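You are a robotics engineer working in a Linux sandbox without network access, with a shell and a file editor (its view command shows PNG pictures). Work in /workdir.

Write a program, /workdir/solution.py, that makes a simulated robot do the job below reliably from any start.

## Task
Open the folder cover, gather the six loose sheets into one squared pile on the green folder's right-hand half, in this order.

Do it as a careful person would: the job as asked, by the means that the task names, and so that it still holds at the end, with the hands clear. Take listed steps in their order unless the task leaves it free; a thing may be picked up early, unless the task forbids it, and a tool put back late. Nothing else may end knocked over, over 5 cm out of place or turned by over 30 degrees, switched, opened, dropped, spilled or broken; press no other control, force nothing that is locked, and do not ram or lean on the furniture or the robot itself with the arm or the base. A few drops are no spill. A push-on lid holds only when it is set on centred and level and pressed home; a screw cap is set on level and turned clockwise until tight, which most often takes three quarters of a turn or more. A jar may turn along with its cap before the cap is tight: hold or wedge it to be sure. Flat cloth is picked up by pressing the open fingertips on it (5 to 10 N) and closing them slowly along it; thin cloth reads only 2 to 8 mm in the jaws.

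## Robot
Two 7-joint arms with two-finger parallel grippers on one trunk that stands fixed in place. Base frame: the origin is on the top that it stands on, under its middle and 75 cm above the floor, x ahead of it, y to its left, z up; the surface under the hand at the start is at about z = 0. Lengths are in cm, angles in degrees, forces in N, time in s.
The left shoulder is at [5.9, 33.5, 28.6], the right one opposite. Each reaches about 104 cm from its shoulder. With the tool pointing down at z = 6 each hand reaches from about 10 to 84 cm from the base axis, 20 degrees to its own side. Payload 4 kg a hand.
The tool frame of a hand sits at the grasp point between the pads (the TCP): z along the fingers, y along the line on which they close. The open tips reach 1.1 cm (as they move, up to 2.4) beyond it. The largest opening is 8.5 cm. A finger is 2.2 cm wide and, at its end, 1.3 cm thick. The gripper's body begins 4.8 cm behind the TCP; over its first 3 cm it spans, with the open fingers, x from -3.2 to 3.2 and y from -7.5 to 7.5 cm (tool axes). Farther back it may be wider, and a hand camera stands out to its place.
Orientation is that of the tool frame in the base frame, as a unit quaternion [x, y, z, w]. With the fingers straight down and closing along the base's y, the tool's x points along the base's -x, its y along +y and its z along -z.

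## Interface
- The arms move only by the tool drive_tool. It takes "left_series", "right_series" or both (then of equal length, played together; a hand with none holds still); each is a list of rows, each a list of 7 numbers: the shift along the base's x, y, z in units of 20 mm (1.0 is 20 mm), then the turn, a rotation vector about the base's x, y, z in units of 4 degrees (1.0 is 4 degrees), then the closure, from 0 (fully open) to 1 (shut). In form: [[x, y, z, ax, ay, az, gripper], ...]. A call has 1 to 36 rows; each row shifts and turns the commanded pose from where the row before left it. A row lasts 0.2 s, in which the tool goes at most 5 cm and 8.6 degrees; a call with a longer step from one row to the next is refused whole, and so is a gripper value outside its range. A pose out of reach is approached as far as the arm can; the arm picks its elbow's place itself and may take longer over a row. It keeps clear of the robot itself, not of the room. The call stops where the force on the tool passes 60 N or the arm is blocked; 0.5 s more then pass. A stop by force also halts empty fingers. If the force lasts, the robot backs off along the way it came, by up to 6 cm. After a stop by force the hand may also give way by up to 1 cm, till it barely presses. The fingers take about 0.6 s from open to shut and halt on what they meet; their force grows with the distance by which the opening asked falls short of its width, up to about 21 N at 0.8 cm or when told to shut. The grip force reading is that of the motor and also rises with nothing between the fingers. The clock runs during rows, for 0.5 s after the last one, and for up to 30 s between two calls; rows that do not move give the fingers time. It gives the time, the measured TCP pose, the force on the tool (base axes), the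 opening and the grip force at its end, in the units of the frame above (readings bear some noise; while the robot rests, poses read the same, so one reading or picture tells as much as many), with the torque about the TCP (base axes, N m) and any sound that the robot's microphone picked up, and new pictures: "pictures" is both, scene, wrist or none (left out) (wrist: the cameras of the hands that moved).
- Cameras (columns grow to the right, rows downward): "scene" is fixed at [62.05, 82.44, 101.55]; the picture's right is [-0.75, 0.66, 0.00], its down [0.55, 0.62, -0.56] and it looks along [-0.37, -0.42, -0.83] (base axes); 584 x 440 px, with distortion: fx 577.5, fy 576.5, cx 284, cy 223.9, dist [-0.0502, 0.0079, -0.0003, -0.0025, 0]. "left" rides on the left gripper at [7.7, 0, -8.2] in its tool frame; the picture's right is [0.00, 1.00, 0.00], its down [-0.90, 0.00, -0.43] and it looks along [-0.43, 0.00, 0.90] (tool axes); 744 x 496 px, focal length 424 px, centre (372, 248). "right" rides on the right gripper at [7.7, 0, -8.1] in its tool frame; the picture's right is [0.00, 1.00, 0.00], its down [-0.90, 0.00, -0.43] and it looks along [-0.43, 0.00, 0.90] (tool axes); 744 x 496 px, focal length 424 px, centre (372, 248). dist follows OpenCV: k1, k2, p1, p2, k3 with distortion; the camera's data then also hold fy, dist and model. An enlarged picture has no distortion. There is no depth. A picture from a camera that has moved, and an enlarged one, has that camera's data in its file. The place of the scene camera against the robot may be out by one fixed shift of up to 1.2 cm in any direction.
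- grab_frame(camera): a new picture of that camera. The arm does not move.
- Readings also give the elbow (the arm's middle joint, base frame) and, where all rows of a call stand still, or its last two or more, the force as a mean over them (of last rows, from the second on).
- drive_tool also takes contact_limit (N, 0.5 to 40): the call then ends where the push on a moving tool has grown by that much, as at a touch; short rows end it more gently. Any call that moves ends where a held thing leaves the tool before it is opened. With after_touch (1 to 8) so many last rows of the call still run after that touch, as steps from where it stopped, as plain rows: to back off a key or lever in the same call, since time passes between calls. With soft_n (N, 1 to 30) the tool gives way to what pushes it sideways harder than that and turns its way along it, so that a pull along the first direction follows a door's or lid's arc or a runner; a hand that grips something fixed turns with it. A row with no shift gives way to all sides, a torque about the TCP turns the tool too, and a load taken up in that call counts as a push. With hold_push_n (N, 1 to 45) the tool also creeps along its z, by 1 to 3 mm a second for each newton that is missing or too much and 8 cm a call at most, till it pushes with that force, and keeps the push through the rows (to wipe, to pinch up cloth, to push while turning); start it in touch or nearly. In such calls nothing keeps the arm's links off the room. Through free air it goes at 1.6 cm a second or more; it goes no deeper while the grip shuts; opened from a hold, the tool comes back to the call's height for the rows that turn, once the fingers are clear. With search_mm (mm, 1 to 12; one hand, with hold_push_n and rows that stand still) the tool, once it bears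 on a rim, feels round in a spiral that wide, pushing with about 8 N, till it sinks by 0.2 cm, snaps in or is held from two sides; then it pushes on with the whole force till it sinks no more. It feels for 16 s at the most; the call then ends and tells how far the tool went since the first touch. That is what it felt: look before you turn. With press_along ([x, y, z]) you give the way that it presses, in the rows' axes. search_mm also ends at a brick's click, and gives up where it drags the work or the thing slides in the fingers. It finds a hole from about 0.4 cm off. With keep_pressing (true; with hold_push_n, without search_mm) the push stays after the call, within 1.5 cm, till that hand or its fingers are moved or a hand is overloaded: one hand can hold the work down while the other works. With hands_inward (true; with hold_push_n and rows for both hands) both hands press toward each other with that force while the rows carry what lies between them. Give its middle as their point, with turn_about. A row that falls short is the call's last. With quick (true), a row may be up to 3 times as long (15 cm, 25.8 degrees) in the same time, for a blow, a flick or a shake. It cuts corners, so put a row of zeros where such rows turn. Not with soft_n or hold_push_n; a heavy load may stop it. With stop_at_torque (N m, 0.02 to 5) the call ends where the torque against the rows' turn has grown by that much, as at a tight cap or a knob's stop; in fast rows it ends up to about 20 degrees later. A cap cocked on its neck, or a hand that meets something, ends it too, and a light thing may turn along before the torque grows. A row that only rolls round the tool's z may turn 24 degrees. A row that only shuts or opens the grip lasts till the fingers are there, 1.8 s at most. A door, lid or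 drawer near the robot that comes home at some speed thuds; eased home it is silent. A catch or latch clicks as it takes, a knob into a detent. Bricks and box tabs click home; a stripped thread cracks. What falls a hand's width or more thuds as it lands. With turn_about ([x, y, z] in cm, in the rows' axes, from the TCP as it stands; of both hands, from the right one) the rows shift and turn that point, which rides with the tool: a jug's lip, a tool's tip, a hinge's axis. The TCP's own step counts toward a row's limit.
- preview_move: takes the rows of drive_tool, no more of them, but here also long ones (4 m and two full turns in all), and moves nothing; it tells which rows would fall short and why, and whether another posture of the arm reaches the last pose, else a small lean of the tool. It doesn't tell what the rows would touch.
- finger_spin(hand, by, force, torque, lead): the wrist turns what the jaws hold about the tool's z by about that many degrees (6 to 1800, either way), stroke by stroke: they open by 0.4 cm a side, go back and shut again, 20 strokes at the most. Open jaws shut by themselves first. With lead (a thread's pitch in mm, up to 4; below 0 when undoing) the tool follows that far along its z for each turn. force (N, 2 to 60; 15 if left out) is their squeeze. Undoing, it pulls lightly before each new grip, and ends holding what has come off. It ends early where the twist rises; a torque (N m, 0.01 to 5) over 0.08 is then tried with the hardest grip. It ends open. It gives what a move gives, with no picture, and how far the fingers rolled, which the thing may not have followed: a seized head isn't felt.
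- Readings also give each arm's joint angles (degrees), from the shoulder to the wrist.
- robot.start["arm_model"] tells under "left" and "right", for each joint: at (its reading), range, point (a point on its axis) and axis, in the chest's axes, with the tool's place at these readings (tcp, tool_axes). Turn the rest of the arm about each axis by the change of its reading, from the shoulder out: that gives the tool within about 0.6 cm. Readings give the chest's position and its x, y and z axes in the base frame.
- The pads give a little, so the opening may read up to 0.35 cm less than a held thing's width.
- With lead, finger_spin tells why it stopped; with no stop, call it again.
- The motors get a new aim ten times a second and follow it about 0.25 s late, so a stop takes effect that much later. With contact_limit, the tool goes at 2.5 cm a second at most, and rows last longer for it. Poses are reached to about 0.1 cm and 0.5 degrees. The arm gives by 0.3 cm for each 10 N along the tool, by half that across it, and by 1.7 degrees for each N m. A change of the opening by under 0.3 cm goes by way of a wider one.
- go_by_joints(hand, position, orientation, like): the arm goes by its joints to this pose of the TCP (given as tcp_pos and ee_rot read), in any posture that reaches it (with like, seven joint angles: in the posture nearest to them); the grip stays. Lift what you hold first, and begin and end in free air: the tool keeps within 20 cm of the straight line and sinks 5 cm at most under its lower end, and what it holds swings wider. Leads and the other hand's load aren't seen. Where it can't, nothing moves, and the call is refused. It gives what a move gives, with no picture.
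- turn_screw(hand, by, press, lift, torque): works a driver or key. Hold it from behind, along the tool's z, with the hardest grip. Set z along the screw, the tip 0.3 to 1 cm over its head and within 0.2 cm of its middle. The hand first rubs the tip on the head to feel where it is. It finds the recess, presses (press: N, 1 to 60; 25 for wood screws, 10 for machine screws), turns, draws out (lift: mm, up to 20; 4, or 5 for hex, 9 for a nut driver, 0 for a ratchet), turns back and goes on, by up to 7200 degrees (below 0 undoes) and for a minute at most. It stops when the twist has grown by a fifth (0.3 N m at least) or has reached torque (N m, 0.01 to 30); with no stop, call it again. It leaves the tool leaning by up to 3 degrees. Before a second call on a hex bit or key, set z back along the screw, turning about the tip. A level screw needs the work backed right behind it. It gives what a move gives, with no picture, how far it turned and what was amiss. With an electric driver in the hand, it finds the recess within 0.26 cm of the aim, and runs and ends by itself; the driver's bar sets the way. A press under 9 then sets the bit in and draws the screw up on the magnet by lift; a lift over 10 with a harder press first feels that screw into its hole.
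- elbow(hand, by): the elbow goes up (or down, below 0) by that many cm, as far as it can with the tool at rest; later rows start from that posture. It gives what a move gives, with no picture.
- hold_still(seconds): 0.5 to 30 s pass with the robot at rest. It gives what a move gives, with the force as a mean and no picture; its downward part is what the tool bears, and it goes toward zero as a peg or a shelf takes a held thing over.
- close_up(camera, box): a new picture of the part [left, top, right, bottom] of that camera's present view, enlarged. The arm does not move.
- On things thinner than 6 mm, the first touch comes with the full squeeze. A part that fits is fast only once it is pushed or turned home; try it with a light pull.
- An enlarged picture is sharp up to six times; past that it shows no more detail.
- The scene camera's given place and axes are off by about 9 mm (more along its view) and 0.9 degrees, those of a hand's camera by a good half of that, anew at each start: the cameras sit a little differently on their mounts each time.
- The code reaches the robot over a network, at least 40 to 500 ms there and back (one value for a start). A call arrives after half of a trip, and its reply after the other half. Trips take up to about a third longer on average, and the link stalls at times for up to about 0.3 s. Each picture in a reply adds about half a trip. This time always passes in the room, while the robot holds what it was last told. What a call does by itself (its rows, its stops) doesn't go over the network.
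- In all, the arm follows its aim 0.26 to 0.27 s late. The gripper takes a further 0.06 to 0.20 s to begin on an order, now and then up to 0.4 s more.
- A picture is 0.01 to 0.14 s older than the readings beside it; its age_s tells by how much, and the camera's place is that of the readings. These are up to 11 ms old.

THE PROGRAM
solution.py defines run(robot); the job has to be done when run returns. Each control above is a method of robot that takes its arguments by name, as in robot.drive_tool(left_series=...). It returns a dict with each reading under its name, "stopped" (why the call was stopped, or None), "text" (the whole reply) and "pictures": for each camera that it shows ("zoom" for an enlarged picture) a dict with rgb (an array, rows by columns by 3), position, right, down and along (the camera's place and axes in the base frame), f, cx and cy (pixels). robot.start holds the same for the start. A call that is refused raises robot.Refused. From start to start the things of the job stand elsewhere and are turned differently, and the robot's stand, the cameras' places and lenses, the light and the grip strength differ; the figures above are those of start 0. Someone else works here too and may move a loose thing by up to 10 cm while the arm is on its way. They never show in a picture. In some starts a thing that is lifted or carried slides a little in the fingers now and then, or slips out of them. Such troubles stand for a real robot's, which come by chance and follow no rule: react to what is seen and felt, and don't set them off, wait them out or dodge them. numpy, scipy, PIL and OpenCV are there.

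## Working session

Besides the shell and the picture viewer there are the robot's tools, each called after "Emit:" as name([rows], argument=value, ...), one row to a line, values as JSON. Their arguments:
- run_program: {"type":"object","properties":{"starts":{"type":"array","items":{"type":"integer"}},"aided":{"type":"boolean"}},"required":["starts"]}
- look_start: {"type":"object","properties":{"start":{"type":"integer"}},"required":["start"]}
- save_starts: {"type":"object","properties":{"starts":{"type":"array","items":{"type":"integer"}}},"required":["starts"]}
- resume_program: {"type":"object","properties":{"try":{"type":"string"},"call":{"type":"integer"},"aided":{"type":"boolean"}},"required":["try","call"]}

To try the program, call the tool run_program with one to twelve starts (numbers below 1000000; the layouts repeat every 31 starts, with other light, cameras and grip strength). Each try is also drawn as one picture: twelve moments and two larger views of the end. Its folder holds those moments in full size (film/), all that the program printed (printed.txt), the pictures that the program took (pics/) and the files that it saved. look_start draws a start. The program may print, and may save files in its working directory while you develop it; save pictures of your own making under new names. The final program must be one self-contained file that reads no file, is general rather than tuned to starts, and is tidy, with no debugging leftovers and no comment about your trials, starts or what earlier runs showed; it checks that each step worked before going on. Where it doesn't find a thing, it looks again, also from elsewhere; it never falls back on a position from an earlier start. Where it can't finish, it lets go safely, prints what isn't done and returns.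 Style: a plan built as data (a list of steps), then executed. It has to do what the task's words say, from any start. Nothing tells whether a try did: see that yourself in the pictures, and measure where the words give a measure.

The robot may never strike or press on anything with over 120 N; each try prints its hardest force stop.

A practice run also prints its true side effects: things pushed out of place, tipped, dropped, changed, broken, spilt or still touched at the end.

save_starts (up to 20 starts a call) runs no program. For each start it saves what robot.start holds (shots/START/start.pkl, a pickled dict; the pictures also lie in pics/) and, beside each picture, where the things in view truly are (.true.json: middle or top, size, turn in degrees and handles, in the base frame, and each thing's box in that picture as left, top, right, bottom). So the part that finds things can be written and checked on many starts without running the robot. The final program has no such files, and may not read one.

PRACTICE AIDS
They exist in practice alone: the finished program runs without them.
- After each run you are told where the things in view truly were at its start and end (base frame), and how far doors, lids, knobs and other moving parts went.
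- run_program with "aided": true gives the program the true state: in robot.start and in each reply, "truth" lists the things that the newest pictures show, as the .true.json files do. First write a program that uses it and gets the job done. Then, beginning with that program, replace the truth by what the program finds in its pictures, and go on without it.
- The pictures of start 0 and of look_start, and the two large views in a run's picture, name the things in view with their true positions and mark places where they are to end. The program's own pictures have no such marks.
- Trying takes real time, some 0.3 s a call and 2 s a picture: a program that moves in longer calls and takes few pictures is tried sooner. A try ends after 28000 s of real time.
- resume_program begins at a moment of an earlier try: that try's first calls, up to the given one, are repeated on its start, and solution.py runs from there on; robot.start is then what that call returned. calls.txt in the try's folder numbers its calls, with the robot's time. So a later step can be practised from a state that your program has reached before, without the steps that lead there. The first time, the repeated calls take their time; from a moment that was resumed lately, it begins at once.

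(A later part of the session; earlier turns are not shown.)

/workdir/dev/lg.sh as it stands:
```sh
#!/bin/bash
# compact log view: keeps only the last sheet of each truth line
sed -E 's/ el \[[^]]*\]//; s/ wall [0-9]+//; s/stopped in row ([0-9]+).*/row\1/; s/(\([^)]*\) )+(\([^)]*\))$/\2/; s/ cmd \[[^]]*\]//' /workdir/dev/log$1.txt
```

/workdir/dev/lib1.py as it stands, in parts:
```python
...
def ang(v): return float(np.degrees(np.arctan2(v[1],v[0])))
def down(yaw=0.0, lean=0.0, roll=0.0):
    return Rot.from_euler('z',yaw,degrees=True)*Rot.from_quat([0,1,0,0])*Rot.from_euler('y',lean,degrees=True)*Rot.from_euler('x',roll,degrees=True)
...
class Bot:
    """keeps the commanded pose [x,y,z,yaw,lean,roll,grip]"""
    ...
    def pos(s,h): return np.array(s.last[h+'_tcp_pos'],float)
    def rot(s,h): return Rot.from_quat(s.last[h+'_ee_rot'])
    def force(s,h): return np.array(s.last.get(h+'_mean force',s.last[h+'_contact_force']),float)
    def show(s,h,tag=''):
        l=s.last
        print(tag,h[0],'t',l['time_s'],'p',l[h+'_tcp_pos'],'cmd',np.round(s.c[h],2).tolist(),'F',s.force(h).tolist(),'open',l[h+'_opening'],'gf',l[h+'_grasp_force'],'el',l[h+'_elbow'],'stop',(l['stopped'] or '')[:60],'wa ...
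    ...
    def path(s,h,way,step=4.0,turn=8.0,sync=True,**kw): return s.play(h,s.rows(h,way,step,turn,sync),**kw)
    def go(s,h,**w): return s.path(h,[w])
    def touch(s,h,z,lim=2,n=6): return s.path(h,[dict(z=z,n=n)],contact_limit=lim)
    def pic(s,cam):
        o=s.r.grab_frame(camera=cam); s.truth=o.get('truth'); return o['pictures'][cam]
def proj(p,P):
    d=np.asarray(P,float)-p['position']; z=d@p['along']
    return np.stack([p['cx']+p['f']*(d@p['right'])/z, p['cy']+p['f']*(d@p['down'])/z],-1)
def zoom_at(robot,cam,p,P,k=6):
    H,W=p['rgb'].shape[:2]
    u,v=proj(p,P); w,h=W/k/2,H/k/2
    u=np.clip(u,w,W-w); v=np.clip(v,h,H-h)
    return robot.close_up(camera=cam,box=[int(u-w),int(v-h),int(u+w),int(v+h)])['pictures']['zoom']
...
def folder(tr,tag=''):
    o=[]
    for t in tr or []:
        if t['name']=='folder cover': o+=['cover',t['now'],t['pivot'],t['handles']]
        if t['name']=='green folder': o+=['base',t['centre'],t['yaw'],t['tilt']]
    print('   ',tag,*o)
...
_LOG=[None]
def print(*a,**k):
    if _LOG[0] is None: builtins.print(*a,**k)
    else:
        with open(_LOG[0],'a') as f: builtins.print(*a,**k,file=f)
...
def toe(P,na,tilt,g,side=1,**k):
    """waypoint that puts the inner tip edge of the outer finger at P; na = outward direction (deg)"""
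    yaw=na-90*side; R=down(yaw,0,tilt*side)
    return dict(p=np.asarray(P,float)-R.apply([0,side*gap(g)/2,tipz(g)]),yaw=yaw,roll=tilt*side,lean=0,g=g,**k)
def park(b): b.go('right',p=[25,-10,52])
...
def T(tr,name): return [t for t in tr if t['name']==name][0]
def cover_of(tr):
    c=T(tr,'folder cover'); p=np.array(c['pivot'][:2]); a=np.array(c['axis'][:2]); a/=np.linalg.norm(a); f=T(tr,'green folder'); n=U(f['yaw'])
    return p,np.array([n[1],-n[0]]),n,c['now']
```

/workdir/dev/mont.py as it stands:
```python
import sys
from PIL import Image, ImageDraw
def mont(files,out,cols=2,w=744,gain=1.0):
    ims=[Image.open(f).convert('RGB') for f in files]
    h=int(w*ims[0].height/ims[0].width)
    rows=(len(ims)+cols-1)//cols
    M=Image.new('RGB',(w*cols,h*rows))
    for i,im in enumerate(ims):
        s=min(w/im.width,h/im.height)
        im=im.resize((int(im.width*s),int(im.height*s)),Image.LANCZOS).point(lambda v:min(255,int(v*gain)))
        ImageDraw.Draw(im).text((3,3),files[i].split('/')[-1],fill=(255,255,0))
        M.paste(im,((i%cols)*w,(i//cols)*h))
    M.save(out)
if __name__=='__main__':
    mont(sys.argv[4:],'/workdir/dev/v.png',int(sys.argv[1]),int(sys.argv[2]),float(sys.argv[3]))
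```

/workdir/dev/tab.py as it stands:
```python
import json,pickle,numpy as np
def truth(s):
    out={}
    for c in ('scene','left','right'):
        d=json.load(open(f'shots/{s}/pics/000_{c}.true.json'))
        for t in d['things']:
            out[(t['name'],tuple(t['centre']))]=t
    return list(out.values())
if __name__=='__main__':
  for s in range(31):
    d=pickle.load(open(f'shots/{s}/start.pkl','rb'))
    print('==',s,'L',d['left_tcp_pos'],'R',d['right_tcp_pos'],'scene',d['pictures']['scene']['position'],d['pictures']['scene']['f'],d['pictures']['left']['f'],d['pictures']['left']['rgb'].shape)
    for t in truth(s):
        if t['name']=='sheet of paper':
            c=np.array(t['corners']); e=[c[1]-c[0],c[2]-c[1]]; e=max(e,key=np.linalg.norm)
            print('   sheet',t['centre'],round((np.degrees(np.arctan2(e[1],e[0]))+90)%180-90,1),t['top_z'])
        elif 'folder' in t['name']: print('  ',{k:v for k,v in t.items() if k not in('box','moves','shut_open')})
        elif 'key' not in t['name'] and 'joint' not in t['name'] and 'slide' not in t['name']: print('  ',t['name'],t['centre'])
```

View /workdir/dev/v.png

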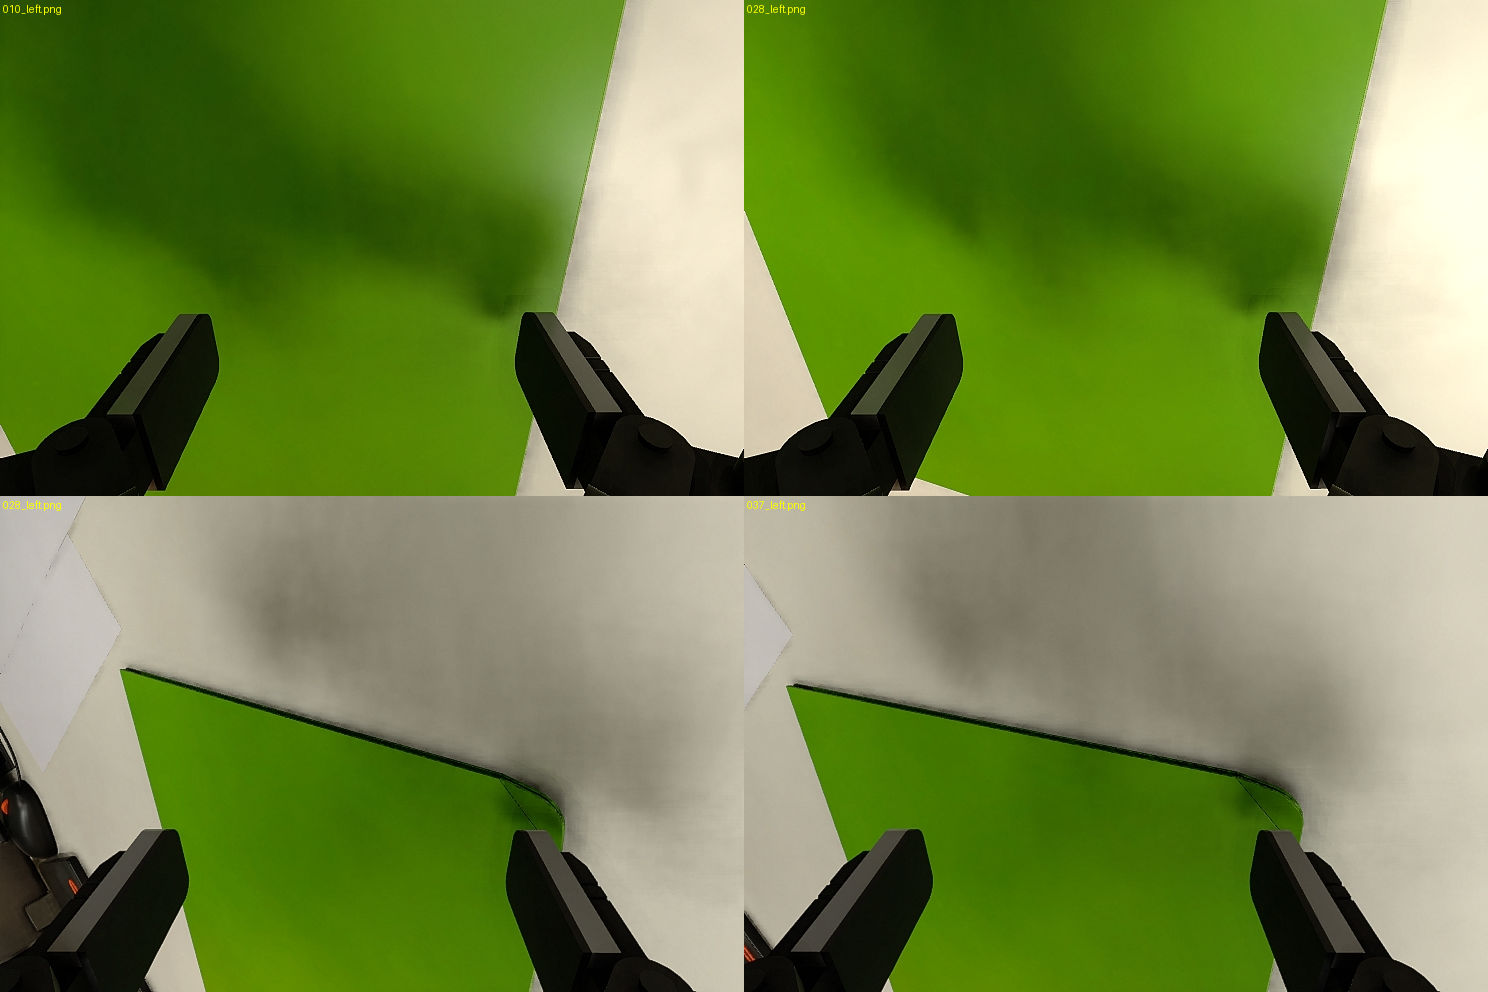

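```bash
cd /workdir; python3 - <<'E'
import sys; sys.path.insert(0,'dev')
from tab import *
for s in range(31):
    tr=truth(s); f=[t for t in tr if t['name']=='green folder']; sh=[t['centre'][:2] for t in tr if t['name']=='sheet of paper']
    c=[t for t in tr if t['name']=='folder cover']
    d=pickle.load(open(f'shots/{s}/start.pkl','rb'))
    print(s,f[0]['centre'][:2] if f else None,f[0]['yaw'] if f else None,'piv',c[0]['pivot'][:2],'heap',np.round(np.mean(sh,0),1),len(sh),'L',np.round(d['left_tcp_pos']),'R',np.round(d['right_tcp_pos']))
E
```

```text
0 [22.3, 60.6] 154.0 piv [33.3, 55.2] heap [43.6 12.5] 6 L [33. 43. 47.] R [37.  5. 39.]
1 [23.1, 63.7] -163.0 piv [34.8, 67.2] heap [48.6 17.5] 6 L [17. 66. 42.] R [37.  7. 35.]
2 [28.4, 65.2] 147.0 piv [38.7, 58.5] heap [48.6 17.5] 6 L [33. 50. 39.] R [37.  3. 40.]
3 [29.3, 63.3] 155.0 piv [40.5, 58.2] heap [48.6 17.5] 6 L [32. 33. 42.] R [38.  1. 35.]
4 [34.8, 66.3] -25.0 piv [23.7, 71.5] heap [48.6 17.5] 6 L [36. 46. 44.] R [37.  4. 40.]
5 [27.7, 67.4] -58.0 piv [21.2, 77.8] heap [48.6 17.5] 6 L [17. 66. 38.] R [37.  5. 45.]
6 [32.1, 37.8] 149.0 piv [42.6, 31.4] heap [43.6 -7.5] 6 L [31. 34. 43.] R [38.  0. 35.]
7 [32.6, 69.6] -78.0 piv [30.0, 81.6] heap [48.6 17.5] 6 L [33. 43. 47.] R [45.  8. 35.]
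8 [31.8, 66.5] 72.0 piv [28.0, 54.8] heap [48.6 17.5] 6 L [25. 28. 47.] R [38.  3. 41.]
9 [31.5, 40.8] 90.0 piv [31.6, 28.6] heap [43.6 -7.5] 6 L [30. 45. 47.] R [37.  6. 35.]
10 [28.5, 40.8] 178.0 piv [40.7, 40.4] heap [43.6 -7.5] 6 L [31. 45. 41.] R [37.  5. 35.]
11 [28.6, 66.6] 127.0 piv [35.9, 56.8] heap [48.6 17.5] 6 L [17. 66. 42.] R [37.  5. 48.]
12 [26.2, 63.3] -46.0 piv [17.7, 72.1] heap [48.6 17.5] 6 L [30. 46. 43.] R [38.  1. 45.]
13 [32.2, 40.1] 45.0 piv [23.6, 31.3] heap [43.6 -7.5] 6 L [39. 49. 38.] R [38.  2. 35.]
14 [24.4, 62.9] -128.0 piv [32.0, 72.6] heap [48.6 17.5] 6 L [17. 66. 38.] R [38.  0. 47.]
15 [35.0, 43.5] 112.0 piv [39.7, 32.1] heap [48.6 -7.5] 6 L [40. 48. 40.] R [37.  5. 35.]
16 [31.1, 40.6] -171.0 piv [43.2, 42.6] heap [43.6 -7.5] 6 L [35. 52. 38.] R [37.  7. 35.]
17 [32.6, 66.5] -159.0 piv [44.0, 71.0] heap [48.6 17.5] 6 L [35. 52. 39.] R [37.  5. 44.]
18 [27.7, 61.5] -150.0 piv [38.3, 67.6] heap [48.6 17.5] 6 L [40. 48. 41.] R [37.  7. 35.]
19 [33.2, 35.4] -140.0 piv [42.5, 43.3] heap [43.6 -7.5] 6 L [30. 34. 43.] R [37.  6. 35.]
20 [21.2, 70.9] -101.0 piv [23.5, 82.9] heap [48.6 17.5] 6 L [ 6. 68. 39.] R [37.  7. 35.]
21 [37.3, 66.6] 3.0 piv [25.0, 66.0] heap [48.6 17.5] 6 L [25. 28. 47.] R [46.  3. 38.]
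22 [26.8, 63.0] -76.0 piv [23.7, 74.8] heap [48.6 17.5] 6 L [38. 50. 43.] R [46.  1. 40.]
23 [32.4, 61.2] -86.0 piv [31.5, 73.4] heap [48.6 17.5] 6 L [17. 66. 43.] R [37.  3. 41.]
24 [28.7, 68.2] -109.0 piv [32.7, 79.8] heap [48.6 17.5] 6 L [30. 45. 46.] R [37.  3. 41.]
25 [22.5, 59.3] -91.0 piv [22.6, 71.6] heap [43.6 12.5] 6 L [17. 66. 42.] R [38.  0. 45.]
26 [31.8, 36.4] -74.0 piv [28.5, 48.2] heap [48.6 -7.5] 6 L [32. 44. 48.] R [37.  5. 35.]
27 [32.6, 41.8] -82.0 piv [31.0, 53.9] heap [43.6 -7.5] 6 L [33. 44. 43.] R [38.  1. 44.]
28 [31.1, 38.2] 96.0 piv [32.2, 26.0] heap [38.6 -7.5] 6 L [42. 46. 40.] R [37.  6. 35.]
29 [33.0, 67.0] -157.0 piv [44.3, 71.8] heap [48.6 17.5] 6 L [37. 50. 40.] R [38.  1. 45.]
30 [27.8, 65.0] -121.0 piv [34.2, 75.4] heap [48.6 17.5] 6 L [30. 45. 46.] R [37.  5. 47.]
```

```bash
cd /workdir; cat > solution.py <<'E'
exec(open('/workdir/dev/lib1.py').read())
def st(b,tag):
    b.pic('scene'); print(tag,'F',b.force('left'),'p',b.pos('left')); folder(b.truth)
def backstop(b,robot):
    L,R='left','right'
    p,a,n,now=cover_of(b.truth); na=ang(n)
    b.go(L,p=[35,55,25],yaw=na-90)
    S=p-n*1.3
    b.go(R,p=[*S,20],yaw=na+180); b.go(R,z=1.8); b.touch(R,0.5,n=3); b.go(R,d=[0,0,0.15]); b.show(R)
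    E=p+n*24.5
    b.path(L,[toe([*(E+n*1.0),6],na,20,0.75)]); b.path(L,[toe([*(E+n*1.0),1],na,20,0.75)]); b.touch(L,b.c[L][2]-1.5,lim=1.5); b.show(L,'touch')
    b.go(L,d=[0,0,0.03])
    b.path(L,[dict(d=[*(-n*3),0],n=30)],contact_limit=2); b.show(L,'in'); st(b,'in')
    for k in range(4):
        b.path(L,[dict(d=[*(-n*0.03),0.2],n=3)]); st(b,'up')
    b.go(R,d=[*(-n*1),5]); b.go(R,p=[30,0,35])
    for k in range(3):
        b.path(L,[dict(d=[*(-n*0.5),1],n=4)]); st(b,'up')
    b.pic(L)
    b.go(L,d=[*(n*4),0]); st(b,'away'); robot.hold_still(seconds=2); st(b,'later')
def movefolder(b,robot):
    h='left'
    b.go(h,p=[22.3,60.6,8],yaw=-60); b.go(h,z=2.2); b.touch(h,0.5)
    b.path(h,[dict(n=1),dict(d=[15,6,0],n=10),dict(n=3)],hold_push_n=5); b.show(h); b.go(h,z=10); b.pic(h); folder(b.truth)
def single(b,robot):
    h='left'; park(b)
    for (tilt,dz,slope) in [(20,0.0,1.5),(15,0.03,3),(22,-0.02,2)]:
        b.pic('scene'); p,a,n,now=cover_of(b.truth); E=p+n*24.5; na=ang(n)
        b.path(h,[toe([*(E+n*0.7),6],na,tilt,0.75)]); b.path(h,[toe([*(E+n*0.7),1],na,tilt,0.75)]); b.touch(h,b.c[h][2]-1.5,lim=1.5); b.show(h)
        b.go(h,d=[0,0,dz]); b.path(h,[dict(d=[*(-n*1.0),0],n=5)]); st(b,'in')
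        for k in range(3): b.path(h,[dict(d=[*(-n*slope*0.15),0.15],n=2)]); st(b,'up')
        b.go(h,d=[*(n*2),3])
def run(robot):
    b=Bot(robot); x=T(b.truth,'green folder')['centre'][0]
    k={31.5:0,22.3:1,31.1:2}[x]; _LOG[0]='/workdir/dev/log%d.txt'%k; open(_LOG[0],'w')
    [backstop,movefolder,single][k](b,robot)
E
```

```text
(no output)
```

Emit:
run_program(starts=[9,0,28], aided=true)

```text
start 9: the program ran to its end; ended at 39 s after 32 calls; force stops 0; side effects: none; picture: runs/011_start9/film.png
truly, at the start (base frame, cm): folder cover middle [31.5, 40.2, 0.4], turned to -0.3 degrees (shut 0.0, open 180.0); sheet of paper middle [42.8, 11.5, 0.0]; sheet of paper middle [46.6, -3.3, 0.0]; sheet of paper middle [47.9, -24.7, 0.0]; sheet of paper middle [48.2, -14.6, 0.1]; sheet of paper middle [38.0, 3.5, 0.1]; sheet of paper middle [37.9, -17.2, 0.1]; green folder middle [31.5, 40.8, 0.3], turned 90.0 degrees; left monitor power key middle [62.6, 22.7, 12.5], slid to -0.0 (shut 0.0, open 0.2); left monitor brighter key middle [62.4, 25.3, 12.5], slid to -0.0 (shut 0.0, open 0.2); left monitor screen middle [63.5, 45.4, 25.3], turned to 0.0 degrees (shut 0.0, open 12.0); left monitor dimmer key middle [62.3, 27.5, 12.5], slid to -0.0 (shut 0.0, open 0.2)
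truly, at the end (base frame, cm): folder cover middle [31.6, 40.0, 0.4], turned to -0.3 degrees (shut 0.0, open 180.0); sheet of paper middle [42.8, 11.5, 0.0]; sheet of paper middle [46.6, -3.3, 0.0]; sheet of paper middle [47.9, -24.7, 0.0]; sheet of paper middle [48.2, -14.6, 0.1]; sheet of paper middle [38.0, 3.5, 0.1]; sheet of paper middle [37.9, -17.2, 0.1]; green folder middle [31.6, 40.6, 0.3], turned 90.0 degrees; left monitor screen middle [63.5, 45.4, 25.3], turned to 0.0 degrees (shut 0.0, open 12.0); left monitor middle [67.3, 46.0, 17.3], turned -87.0 degrees; left computer mouse middle [66.8, 29.0, 1.6], turned -123.0 degrees
truly, parts that move: folder cover turns from 0 (shut) to 180 (open) degrees: -0.3 at the start, -0.3 to -0.3 on the way, -0.3 at the end; left monitor power key slides from 0 (shut) to 2 (open) mm: -0 at the start, -0 to -0 on the way, -0 at the end; left monitor brighter key slides from 0 (shut) to 2 (open) mm: -0 at the start, -0 to -0 on the way, -0 at the end; left monitor screen turns from 0 (shut) to 12 (open) degrees: 0 at the start, 0 to 0 on the way, 0 at the end; left monitor dimmer key slides from 0 (shut) to 2 (open) mm: -0 at the start, -0 to -0 on the way, -0 at the end; left mouse right button slides from 0 (shut) to 1 (open) mm: -0 at the start, -0 to -0 on the way, -0 at the end; left mouse wheel turns from 0 (shut) to 360 (open) degrees: 0 at the start, 0 to 0 on the way, 0 at the end; left mouse left button slides from 0 (shut) to 1 (open) mm: -0 at the start, -0 to -0 on the way, -0 at the end

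start 0: the program ran to its end; ended at 13 s after 6 calls; force stops 0; side effects: none; picture: runs/011_start0/film.png
truly, at the start (base frame, cm): folder cover middle [22.9, 60.3, 0.4], turned to -0.3 degrees (shut 0.0, open 180.0); sheet of paper middle [42.8, 31.5, 0.0]; sheet of paper middle [46.6, 16.7, 0.0]; sheet of paper middle [47.9, -4.7, 0.0]; sheet of paper middle [48.2, 5.4, 0.1]; sheet of paper middle [38.0, 23.5, 0.1]; sheet of paper middle [37.9, 2.8, 0.1]; green folder middle [22.3, 60.6, 0.3], turned 154.0 degrees; right monitor screen middle [42.0, -24.8, 25.2], turned to 1.6 degrees (shut 0.0, open 12.0); right monitor dimmer key middle [24.7, -21.9, 11.8], slid to -0.0 (shut 0.0, open 0.2); right monitor brighter key middle [22.5, -21.8, 11.7], slid to -0.0 (shut 0.0, open 0.2); right monitor power key middle [19.9, -21.7, 11.6], slid to -0.0 (shut 0.0, open 0.2); left monitor screen middle [63.6, 65.4, 25.3], turned to 0.0 degrees (shut 0.0, open 12.0)
truly, at the end (base frame, cm): folder cover middle [37.5, 66.2, 0.4], turned to -0.3 degrees (shut 0.0, open 180.0); sheet of paper middle [42.8, 31.5, 0.0]; sheet of paper middle [46.6, 16.7, 0.0]; sheet of paper middle [47.9, -4.7, 0.0]; sheet of paper middle [48.2, 5.4, 0.1]; sheet of paper middle [38.0, 23.5, 0.1]; sheet of paper middle [37.9, 2.8, 0.1]; left monitor screen middle [63.6, 65.4, 25.3], turned to 0.0 degrees (shut 0.0, open 12.0); right monitor screen middle [42.0, -24.8, 25.2], turned to 1.6 degrees (shut 0.0, open 12.0); left mouse right button middle [64.0, 47.6, 2.2], slid to -0.0 (shut 0.0, open 0.1); left monitor middle [67.4, 66.0, 17.3], turned -87.0 degrees; left monitor power key middle [62.6, 42.7, 12.5], slid to -0.0 (shut 0.0, open 0.2); left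 mouse wheel middle [65.0, 46.3, 1.9], turned to 0.0 degrees (shut 0.0, open 360.0); left computer mouse middle [66.8, 49.0, 1.6], turned -123.0 degrees; left mouse left button middle [66.6, 46.0, 2.2], slid to -0.0 (shut 0.0, open 0.1); ctrl key middle [70.1, 47.9, 4.1], slid to -0.0 (shut 0.0, open 0.3)
truly, parts that move: folder cover turns from 0 (shut) to 180 (open) degrees: -0.3 at the start, -0.3 to -0.3 on the way, -0.3 at the end; right monitor screen turns from 0 (shut) to 12 (open) degrees: 1.6 at the start, 1.6 to 1.6 on the way, 1.6 at the end; right monitor dimmer key slides from 0 (shut) to 2 (open) mm: -0 at the start, -0 to -0 on the way, -0 at the end; right monitor brighter key slides from 0 (shut) to 2 (open) mm: -0 at the start, -0 to -0 on the way, -0 at the end; right monitor power key slides from 0 (shut) to 2 (open) mm: -0 at the start, -0 to -0 on the way, -0 at the end; left monitor screen turns from 0 (shut) to 12 (open) degrees: 0 at the start, 0 to 0 on the way, 0 at the end; left monitor dimmer key slides from 0 (shut) to 2 (open) mm: -0 at the start, -0 to -0 on the way, -0 at the end; left monitor brighter key slides from 0 (shut) to 2 (open) mm: -0 at the start, -0 to -0 on the way, -0 at the end

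start 28: the program ran to its end; ended at 38 s after 43 calls; force stops 0; side effects: none; picture: runs/011_start28/film.png
truly, at the start (base frame, cm): folder cover middle [31.1, 37.6, 0.4], turned to -0.3 degrees (shut 0.0, open 180.0); sheet of paper middle [37.8, 11.5, 0.0]; sheet of paper middle [41.6, -3.3, 0.0]; sheet of paper middle [42.9, -24.7, 0.0]; sheet of paper middle [43.2, -14.6, 0.1]; sheet of paper middle [33.0, 3.5, 0.1]; sheet of paper middle [32.9, -17.2, 0.1]; green folder middle [31.1, 38.2, 0.3], turned 96.0 degrees; left monitor screen middle [58.5, 45.4, 25.3], turned to 0.0 degrees (shut 0.0, open 12.0); left monitor tilt joint middle [61.5, 45.6, 26.2], turned to 1.7 degrees (shut -5.0, open 22.0); left monitor height slide middle [64.2, 46.1, 26.3], slid to 4.82 (shut 0.0, open 10.0); left monitor power key middle [57.6, 22.7, 12.5], slid to -0.0 (shut 0.0, open 0.2); left monitor brighter key middle [57.4, 25.3, 12.5], slid to -0.0 (shut 0.0, open 0.2); left monitor dimmer key middle [57.3, 27.5, 12.5], slid to -0.0 (shut 0.0, open 0.2); left monitor middle [62.3, 46.0, 17.3], turned -87.0 degrees; sym key middle [65.1, 6.6, 4.1], slid to -0.0 (shut 0.0, open 0.3)
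truly, at the end (base frame, cm): folder cover middle [31.3, 36.1, 0.4], turned to -0.3 degrees (shut 0.0, open 180.0); sheet of paper middle [37.8, 11.5, 0.0]; sheet of paper middle [41.6, -3.3, 0.0]; sheet of paper middle [42.9, -24.7, 0.0]; sheet of paper middle [43.2, -14.6, 0.1]; sheet of paper middle [33.0, 3.5, 0.1]; sheet of paper middle [32.9, -17.2, 0.1]; green folder middle [31.3, 36.7, 0.3], turned 96.0 degrees; left monitor screen middle [58.5, 45.4, 25.3], turned to 0.0 degrees (shut 0.0, open 12.0); left monitor dimmer key middle [57.3, 27.5, 12.5], slid to -0.0 (shut 0.0, open 0.2); left monitor middle [62.3, 46.0, 17.3], turned -87.0 degrees; left mouse right button middle [59.0, 27.6, 2.2], slid to -0.0 (shut 0.0, open 0.1); left monitor brighter key middle [57.4, 25.3, 12.5], slid to -0.0 (shut 0.0, open 0.2); left monitor tilt joint middle [61.5, 45.6, 26.2], turned to 1.7 degrees (shut -5.0, open 22.0); left computer mouse middle [61.8, 29.0, 1.6], turned -123.0 degrees; left mouse wheel middle [60.0, 26.3, 1.9], turned to 0.0 degrees (shut 0.0, open 360.0)
truly, parts that move: folder cover turns from 0 (shut) to 180 (open) degrees: -0.3 at the start, -0.3 to -0.3 on the way, -0.3 at the end; left monitor screen turns from 0 (shut) to 12 (open) degrees: 0 at the start, 0 to 0 on the way, 0 at the end; left monitor tilt joint turns from -5 (shut) to 22 (open) degrees: 1.7 at the start, 1.7 to 1.7 on the way, 1.7 at the end; left monitor height slide slides from 0 (shut) to 100 (open) mm: 48.2 at the start, 48.2 to 48.2 on the way, 48.2 at the end; left monitor power key slides from 0 (shut) to 2 (open) mm: -0 at the start, -0 to -0 on the way, -0 at the end; left monitor brighter key slides from 0 (shut) to 2 (open) mm: -0 at the start, -0 to -0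 on the way, -0 at the end; left monitor dimmer key slides from 0 (shut) to 2 (open) mm: -0 at the start, -0 to -0 on the way, -0 at the end; sym key slides from 0 (shut) to 3 (open) mm: -0 at the start, -0 to -0 on the way, -0 at the end
```

```bash
cd /workdir; for k in 0 1 2; do echo == $k; dev/lg.sh $k | cut -c1-260 | head -70; done
```

```text
== 0
 r t 9.3 p [31.65, 27.18, 1.25] F [0.3, 0.7, -0.5] open 8.53 gf 0.0 stop 
touch l t 13.9 p [31.59, 54.1, 2.83] F [0.0, 0.8, 0.2] open 2.16 gf 0.1 stop row5
in l t 18.9 p [31.52, 52.47, 3.05] F [-0.8, 0.5, 3.1] open 2.16 gf 0.1 stop row17
in F [-0.8  0.5  3.1] p [31.52 52.47  3.05]
     cover -0.3 [31.6, 28.4, 0.3] [[31.6, 52.5, 0.4]] base [31.6, 40.7, 0.3] 90.0 0
up F [-0.3  0.7 -0.1] p [31.48 52.75  3.03]
     cover -0.3 [31.6, 28.4, 0.3] [[31.6, 52.5, 0.4]] base [31.6, 40.6, 0.3] 90.0 0
up F [-0.4 -0.4 -0.5] p [31.55 52.59  3.43]
     cover -0.3 [31.6, 28.4, 0.3] [[31.6, 52.5, 0.4]] base [31.6, 40.6, 0.3] 90.0 0
up F [-0.3  0.   0.6] p [31.47 52.63  3.55]
     cover -0.3 [31.6, 28.4, 0.3] [[31.6, 52.5, 0.4]] base [31.6, 40.6, 0.3] 90.0 0
up F [-0.8  0.2  0.3] p [31.53 52.41  3.79]
     cover -0.3 [31.6, 28.4, 0.3] [[31.6, 52.5, 0.4]] base [31.6, 40.6, 0.3] 90.0 0
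up F [-1.  -0.1  1.1] p [31.49 52.03  4.86]
     cover -0.3 [31.6, 28.4, 0.3] [[31.6, 52.5, 0.4]] base [31.6, 40.6, 0.3] 90.0 0
up F [-0.5  0.8  0. ] p [31.4  51.5   5.84]
     cover -0.3 [31.6, 28.4, 0.3] [[31.6, 52.5, 0.4]] base [31.6, 40.6, 0.3] 90.0 0
up F [-0.4 -0.1  0.4] p [31.48 50.97  6.68]
     cover -0.3 [31.6, 28.4, 0.3] [[31.6, 52.5, 0.4]] base [31.6, 40.6, 0.3] 90.0 0
away F [-0.7 -0.9 -0.5] p [31.4  55.05  6.74]
     cover -0.3 [31.6, 28.4, 0.3] [[31.6, 52.5, 0.4]] base [31.6, 40.6, 0.3] 90.0 0
later F [-0.7 -0.9 -0.5] p [31.4  55.05  6.74]
     cover -0.3 [31.6, 28.4, 0.3] [[31.6, 52.5, 0.4]] base [31.6, 40.6, 0.3] 90.0 0
== 1
 l t 10.1 p [37.34, 66.64, 1.68] F [-1.64, -0.44, 4.77] open 8.57 gf 0.2 stop 
     cover -0.3 [47.9, 61.0, 0.3] [[26.3, 71.7, 0.4]] base [36.9, 66.5, 0.3] 154.0 0
== 2
 l t 8.2 p [29.5, 50.81, 2.88] F [-0.4, 0.7, 0.9] open 2.08 gf 0.1 stop row5
in F [-1.1  1.8  4.1] p [29.59 50.03  3.  ]
     cover -0.3 [32.3, 25.8, 0.3] [[30.0, 49.8, 0.4]] base [31.1, 38.0, 0.3] 96.0 0
up F [0.7 0.9 2.8] p [29.47 49.58  3.15]
     cover -0.3 [32.3, 25.7, 0.3] [[30.0, 49.7, 0.4]] base [31.1, 37.9, 0.3] 96.0 0
up F [0.  0.8 0.6] p [29.59 49.51  3.22]
     cover -0.3 [32.3, 25.7, 0.3] [[30.0, 49.7, 0.4]] base [31.1, 37.9, 0.3] 96.0 0
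up F [-0.8  0.6 -0.3] p [29.57 49.1   3.3 ]
     cover -0.3 [32.3, 25.7, 0.3] [[30.0, 49.7, 0.4]] base [31.1, 37.9, 0.3] 96.0 0
 l t 19.4 p [29.6, 50.44, 2.72] F [-0.8, 0.6, 1.2] open 2.06 gf 0.1 stop row5
in F [ 0.6 -0.1  0.3] p [29.73 49.46  2.85]
     cover -0.3 [32.3, 25.5, 0.3] [[30.0, 49.5, 0.4]] base [31.2, 37.7, 0.3] 96.0 0
up F [-0.9 -0.8  0.7] p [29.89 48.99  3.04]
     cover -0.3 [32.4, 25.2, 0.3] [[30.0, 49.2, 0.4]] base [31.2, 37.4, 0.3] 96.0 0
up F [-0.5  0.6 -0.3] p [30.01 48.41  3.26]
     cover -0.3 [32.4, 25.2, 0.3] [[30.0, 49.1, 0.4]] base [31.2, 37.4, 0.3] 96.0 0
up F [ 0.3  0.2 -0.6] p [29.79 47.89  3.14]
     cover -0.3 [32.4, 25.1, 0.3] [[30.0, 49.1, 0.4]] base [31.2, 37.3, 0.3] 96.0 0
 l t 30.6 p [29.87, 49.91, 3.03] F [0.0, 0.3, 0.4] open 2.05 gf 0.0 stop row5
in F [0.  2.6 3.5] p [29.93 49.13  2.92]
     cover -0.3 [32.5, 24.8, 0.3] [[30.1, 48.8, 0.4]] base [31.2, 37.0, 0.3] 96.0 0
up F [-1.1  0.4  1.5] p [30.06 48.65  3.09]
     cover -0.3 [32.5, 24.6, 0.3] [[30.1, 48.6, 0.4]] base [31.3, 36.8, 0.3] 96.0 0
up F [ 0.4 -0.2  0.8] p [29.95 48.36  3.18]
     cover -0.3 [32.5, 24.6, 0.3] [[30.1, 48.6, 0.4]] base [31.3, 36.8, 0.3] 96.0 0
up F [ 0.4 -0.2 -0.4] p [30.04 48.08  3.34]
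     cover -0.3 [32.5, 24.5, 0.3] [[30.1, 48.5, 0.4]] base [31.3, 36.7, 0.3] 96.0 0
```

```bash
cd /workdir; cat > solution.py <<'E'
exec(open('/workdir/dev/lib1.py').read())
def repeat(b,robot):
    h='left'; park(b)
    p,a,n,now=cover_of(b.truth); C=p+a*15.4
    b.go(h,p=[*C,3],yaw=-90)
    out=[]
    for d in ([0,0,2],[0,0,2],[2,0,0],[2,0,0],[-2,0,0],[-2,0,0],[0,2,0],[0,2,0],[0,-2,0],[0,-2,0],[0,0,-1],[0,0,-1],[0,0,0.2],[0,0,-0.2]):
        b.path(h,[dict(d=d,n=3),dict(d=[-x for x in d],n=3),dict(n=2)]); pic=b.pic(h); out.append((d,b.pos(h),b.rot(h).as_quat(),pic,b.last['left_joint angles']))
        print(d,(b.pos(h)-b.c[h][:3]).round(2),(b.rot(h)*down(*b.c[h][3:6]).inv()).as_rotvec(degrees=True).round(2),pic['position'])
    pickle.dump((C,out),open('/workdir/dev/rep.pkl','wb'))
def micro(b,robot):
    # right camera watches the left finger at the short edge / free edge
    L,R='left','right'
    p,a,n,now=cover_of(b.truth); na=ang(n); print(p,a,n)
    b.go(R,p=[25,-20,45])
    for sgn in (1,-1):
        C=p+n*24.5+a*15.4*sgn
        b.go(L,p=[*C,12],yaw=-180 if sgn*a[0]>0 else -180); pic=b.pic(L); zoom_at(robot,L,pic,[*C,0.2],6)
        b.go(L,p=[*(C+n*3),2],yaw=na+180); pic=b.pic(L); zoom_at(robot,L,pic,[*C,0.2],6); b.go(L,z=12)
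def run(robot):
    b=Bot(robot); x=T(b.truth,'green folder')['centre'][0]
    k={31.5:0,22.3:1,31.1:2}[x]; _LOG[0]='/workdir/dev/log%d.txt'%k; open(_LOG[0],'w')
    [micro,repeat,0][k](b,robot)
E
```

```text
(no output)
```

Emit:
run_program(starts=[9,0], aided=true)

```text
start 9: the program ran to its end; ended at 23 s after 15 calls; force stops 0; side effects: none; picture: runs/012_start9/film.png
truly, at the start (base frame, cm): folder cover middle [31.5, 40.2, 0.4], turned to -0.3 degrees (shut 0.0, open 180.0); sheet of paper middle [42.8, 11.5, 0.0]; sheet of paper middle [46.6, -3.3, 0.0]; sheet of paper middle [47.9, -24.7, 0.0]; sheet of paper middle [48.2, -14.6, 0.1]; sheet of paper middle [38.0, 3.5, 0.1]; sheet of paper middle [37.9, -17.2, 0.1]; green folder middle [31.5, 40.8, 0.3], turned 90.0 degrees; left monitor power key middle [62.6, 22.7, 12.5], slid to -0.0 (shut 0.0, open 0.2); left monitor brighter key middle [62.4, 25.3, 12.5], slid to -0.0 (shut 0.0, open 0.2); left monitor screen middle [63.5, 45.4, 25.3], turned to 0.0 degrees (shut 0.0, open 12.0); left monitor dimmer key middle [62.3, 27.5, 12.5], slid to -0.0 (shut 0.0, open 0.2)
truly, at the end (base frame, cm): folder cover middle [31.5, 40.2, 0.4], turned to -0.3 degrees (shut 0.0, open 180.0); sheet of paper middle [42.8, 11.5, 0.0]; sheet of paper middle [46.6, -3.3, 0.0]; sheet of paper middle [47.9, -24.7, 0.0]; sheet of paper middle [48.2, -14.6, 0.1]; sheet of paper middle [38.0, 3.5, 0.1]; sheet of paper middle [37.9, -17.2, 0.1]; green folder middle [31.5, 40.8, 0.3], turned 90.0 degrees; right monitor screen middle [42.0, -44.8, 25.2], turned to 1.6 degrees (shut 0.0, open 12.0); right monitor dimmer key middle [24.7, -41.9, 11.8], slid to -0.0 (shut 0.0, open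 0.2); right monitor brighter key middle [22.5, -41.8, 11.7], slid to -0.0 (shut 0.0, open 0.2); right monitor power key middle [19.9, -41.7, 11.6], slid to -0.0 (shut 0.0, open 0.2)
truly, parts that move: folder cover turns from 0 (shut) to 180 (open) degrees: -0.3 at the start, -0.3 to -0.3 on the way, -0.3 at the end; left monitor power key slides from 0 (shut) to 2 (open) mm: -0 at the start, -0 to -0 on the way, -0 at the end; left monitor brighter key slides from 0 (shut) to 2 (open) mm: -0 at the start, -0 to -0 on the way, -0 at the end; left monitor screen turns from 0 (shut) to 12 (open) degrees: 0 at the start, 0 to 0 on the way, 0 at the end; left monitor dimmer key slides from 0 (shut) to 2 (open) mm: -0 at the start, -0 to -0 on the way, -0 at the end; right monitor screen turns from 0 (shut) to 12 (open) degrees: 1.6 at the start, 1.6 to 1.6 on the way, 1.6 at the end; left mouse right button slides from 0 (shut) to 1 (open) mm: -0 at the start, -0 to -0 on the way, -0 at the end; left mouse wheel turns from 0 (shut) to 360 (open) degrees: 0 at the start, 0 to 0 on the way, 0 at the end

start 0: the program ran to its end; ended at 42 s after 30 calls; force stops 0; side effects: none; picture: runs/012_start0/film.png
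truly, at the start (base frame, cm): folder cover middle [22.9, 60.3, 0.4], turned to -0.3 degrees (shut 0.0, open 180.0); sheet of paper middle [42.8, 31.5, 0.0]; sheet of paper middle [46.6, 16.7, 0.0]; sheet of paper middle [47.9, -4.7, 0.0]; sheet of paper middle [48.2, 5.4, 0.1]; sheet of paper middle [38.0, 23.5, 0.1]; sheet of paper middle [37.9, 2.8, 0.1]; green folder middle [22.3, 60.6, 0.3], turned 154.0 degrees; right monitor screen middle [42.0, -24.8, 25.2], turned to 1.6 degrees (shut 0.0, open 12.0); right monitor dimmer key middle [24.7, -21.9, 11.8], slid to -0.0 (shut 0.0, open 0.2); right monitor brighter key middle [22.5, -21.8, 11.7], slid to -0.0 (shut 0.0, open 0.2); right monitor power key middle [19.9, -21.7, 11.6], slid to -0.0 (shut 0.0, open 0.2); left monitor screen middle [63.6, 65.4, 25.3], turned to 0.0 degrees (shut 0.0, open 12.0)
truly, at the end (base frame, cm): folder cover middle [22.9, 60.3, 0.4], turned to -0.3 degrees (shut 0.0, open 180.0); sheet of paper middle [42.8, 31.5, 0.0]; sheet of paper middle [46.6, 16.7, 0.0]; sheet of paper middle [47.9, -4.7, 0.0]; sheet of paper middle [48.2, 5.4, 0.1]; sheet of paper middle [38.0, 23.5, 0.1]; sheet of paper middle [37.9, 2.8, 0.1]; green folder middle [22.3, 60.6, 0.3], turned 154.0 degrees; left mouse right button middle [64.0, 47.6, 2.2], slid to -0.0 (shut 0.0, open 0.1); left monitor middle [67.4, 66.0, 17.3], turned -87.0 degrees; left monitor screen middle [63.6, 65.4, 25.3], turned to 0.0 degrees (shut 0.0, open 12.0); left computer mouse middle [66.8, 49.0, 1.6], turned -123.0 degrees; left mouse wheel middle [65.0, 46.3, 1.9], turned to 0.0 degrees (shut 0.0, open 360.0); right monitor screen middle [42.0, -24.8, 25.2], turned to 1.6 degrees (shut 0.0, open 12.0); left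 mouse left button middle [66.6, 46.0, 2.2], slid to -0.0 (shut 0.0, open 0.1); left monitor power key middle [62.6, 42.7, 12.5], slid to -0.0 (shut 0.0, open 0.2)
truly, parts that move: folder cover turns from 0 (shut) to 180 (open) degrees: -0.3 at the start, -0.3 to -0.3 on the way, -0.3 at the end; right monitor screen turns from 0 (shut) to 12 (open) degrees: 1.6 at the start, 1.6 to 1.6 on the way, 1.6 at the end; right monitor dimmer key slides from 0 (shut) to 2 (open) mm: -0 at the start, -0 to -0 on the way, -0 at the end; right monitor brighter key slides from 0 (shut) to 2 (open) mm: -0 at the start, -0 to -0 on the way, -0 at the end; right monitor power key slides from 0 (shut) to 2 (open) mm: -0 at the start, -0 to -0 on the way, -0 at the end; left monitor screen turns from 0 (shut) to 12 (open) degrees: 0 at the start, 0 to 0 on the way, 0 at the end; left mouse right button slides from 0 (shut) to 1 (open) mm: -0 at the start, -0 to -0 on the way, -0 at the end; left monitor dimmer key slides from 0 (shut) to 2 (open) mm: -0 at the start, -0 to -0 on the way, -0 at the end
```

```bash
cd /workdir; for k in 0 1; do echo == $k; dev/lg.sh $k | cut -c1-260 | head -70; done; ls runs/012_start9/pics; python3 - <<'E'
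import pickle,numpy as np,cv2
C,out=pickle.load(open('/workdir/dev/rep.pkl','rb'))
def corner(p):
    g=p['rgb'].astype(np.float32); s=g[...,1]-g[...,2]
    return s
ref=corner(out[0][3])
for d,pos,q,p,j in out:
    W=np.eye(2,3,dtype=np.float32)
    m=np.zeros(ref.shape,np.uint8); m[50:450,240:500]=1
    cc,W=cv2.findTransformECC(ref,corner(p),W,cv2.MOTION_TRANSLATION,(3,100,1e-5),m,5)
    print(d,pos,'shift cm',(W[:,2]*13.5/424).round(3))
E
```

```text
== 0
[31.6 28.6] [ 1.000000e+00 -6.123234e-17] [6.123234e-17 1.000000e+00]
== 1
[0, 0, 2] [ 0.05  0.01 -0.12] [ 0.11 -0.05  0.  ] [39.97 76.73 11.09]
[0, 0, 2] [-0.11 -0.07 -0.07] [ 0.11 -0.05  0.  ] [39.9  76.52 11.28]
[2, 0, 0] [ 0.02 -0.04  0.09] [ 0.11 -0.05  0.  ] [39.94 76.62 11.27]
[2, 0, 0] [-0.02 -0.07  0.09] [ 0.11 -0.05  0.  ] [39.89 76.59 11.27]
[-2, 0, 0] [-0.   -0.02  0.14] [ 0.11 -0.05  0.  ] [39.97 76.53 11.1 ]
[-2, 0, 0] [-0.02 -0.03  0.14] [ 0.11 -0.05  0.  ] [39.93 76.58 11.32]
[0, 2, 0] [ 0.06 -0.12 -0.17] [ 0.11 -0.05  0.  ] [40.   76.58 11.08]
[0, 2, 0] [-0.08 -0.01  0.11] [ 0.11 -0.05  0.  ] [39.92 76.61 11.14]
[0, -2, 0] [-0.08 -0.01 -0.06] [ 0.11 -0.05  0.  ] [39.97 76.75 11.08]
[0, -2, 0] [-0.09  0.06 -0.09] [ 0.11 -0.05  0.  ] [39.81 76.75 11.1 ]
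[0, 0, -1] [-0.15 -0.01  0.22] [ 0.11 -0.05  0.  ] [39.87 76.71 11.35]
[0, 0, -1] [ 0.05 -0.02 -0.07] [ 0.11 -0.05  0.  ] [40.04 76.58 11.02]
[0, 0, 0.2] [-0.   -0.05 -0.05] [ 0.11 -0.05  0.  ] [39.99 76.55 11.05]
[0, 0, -0.2] [ 0.03 -0.05 -0.04] [ 0.11 -0.05  0.  ] [40.01 76.55 11.05]
000_left.json
000_left.png
000_right.json
000_right.png
000_scene.json
000_scene.png
004_left.json
004_left.png
005_zoom.json
005_zoom.png
007_left.json
007_left.png
008_zoom.json
008_zoom.png
012_left.json
012_left.png
013_zoom.json
013_zoom.png
016_left.json
016_left.png
017_zoom.json
017_zoom.png
[0, 0, 2] [40.1  69.05  2.88] shift cm [ 0. -0.]
[0, 0, 2] [39.94 68.97  2.93] shift cm [ 0.174 -0.151]
[2, 0, 0] [40.07 69.    3.09] shift cm [ 0.065 -0.194]
[2, 0, 0] [40.03 68.97  3.09] shift cm [ 0.111 -0.215]
[-2, 0, 0] [40.05 69.02  3.14] shift cm [ 0.118 -0.122]
[-2, 0, 0] [40.03 69.01  3.14] shift cm [ 0.107 -0.206]
[0, 2, 0] [40.11 68.92  2.83] shift cm [ 0.001 -0.14 ]
[0, 2, 0] [39.97 69.03  3.11] shift cm [ 0.155 -0.249]
[0, -2, 0] [39.97 69.03  2.94] shift cm [ 0.11  -0.092]
[0, -2, 0] [39.96 69.1   2.91] shift cm [0.197 0.077]
[0, 0, -1] [39.9  69.03  3.22] shift cm [ 0.153 -0.143]
[0, 0, -1] [40.1  69.02  2.93] shift cm [ 0.055 -0.136]
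[0, 0, 0.2] [40.05 68.99  2.95] shift cm [ 0.101 -0.184]
[0, 0, -0.2] [40.08 68.99  2.96] shift cm [ 0.081 -0.181]
```

```bash
cd /workdir; python3 dev/mont.py 2 744 1.5 runs/012_start9/pics/005_zoom.png runs/012_start9/pics/008_zoom.png runs/012_start9/pics/013_zoom.png runs/012_start9/pics/017_zoom.png
```

```text
(no output)
```

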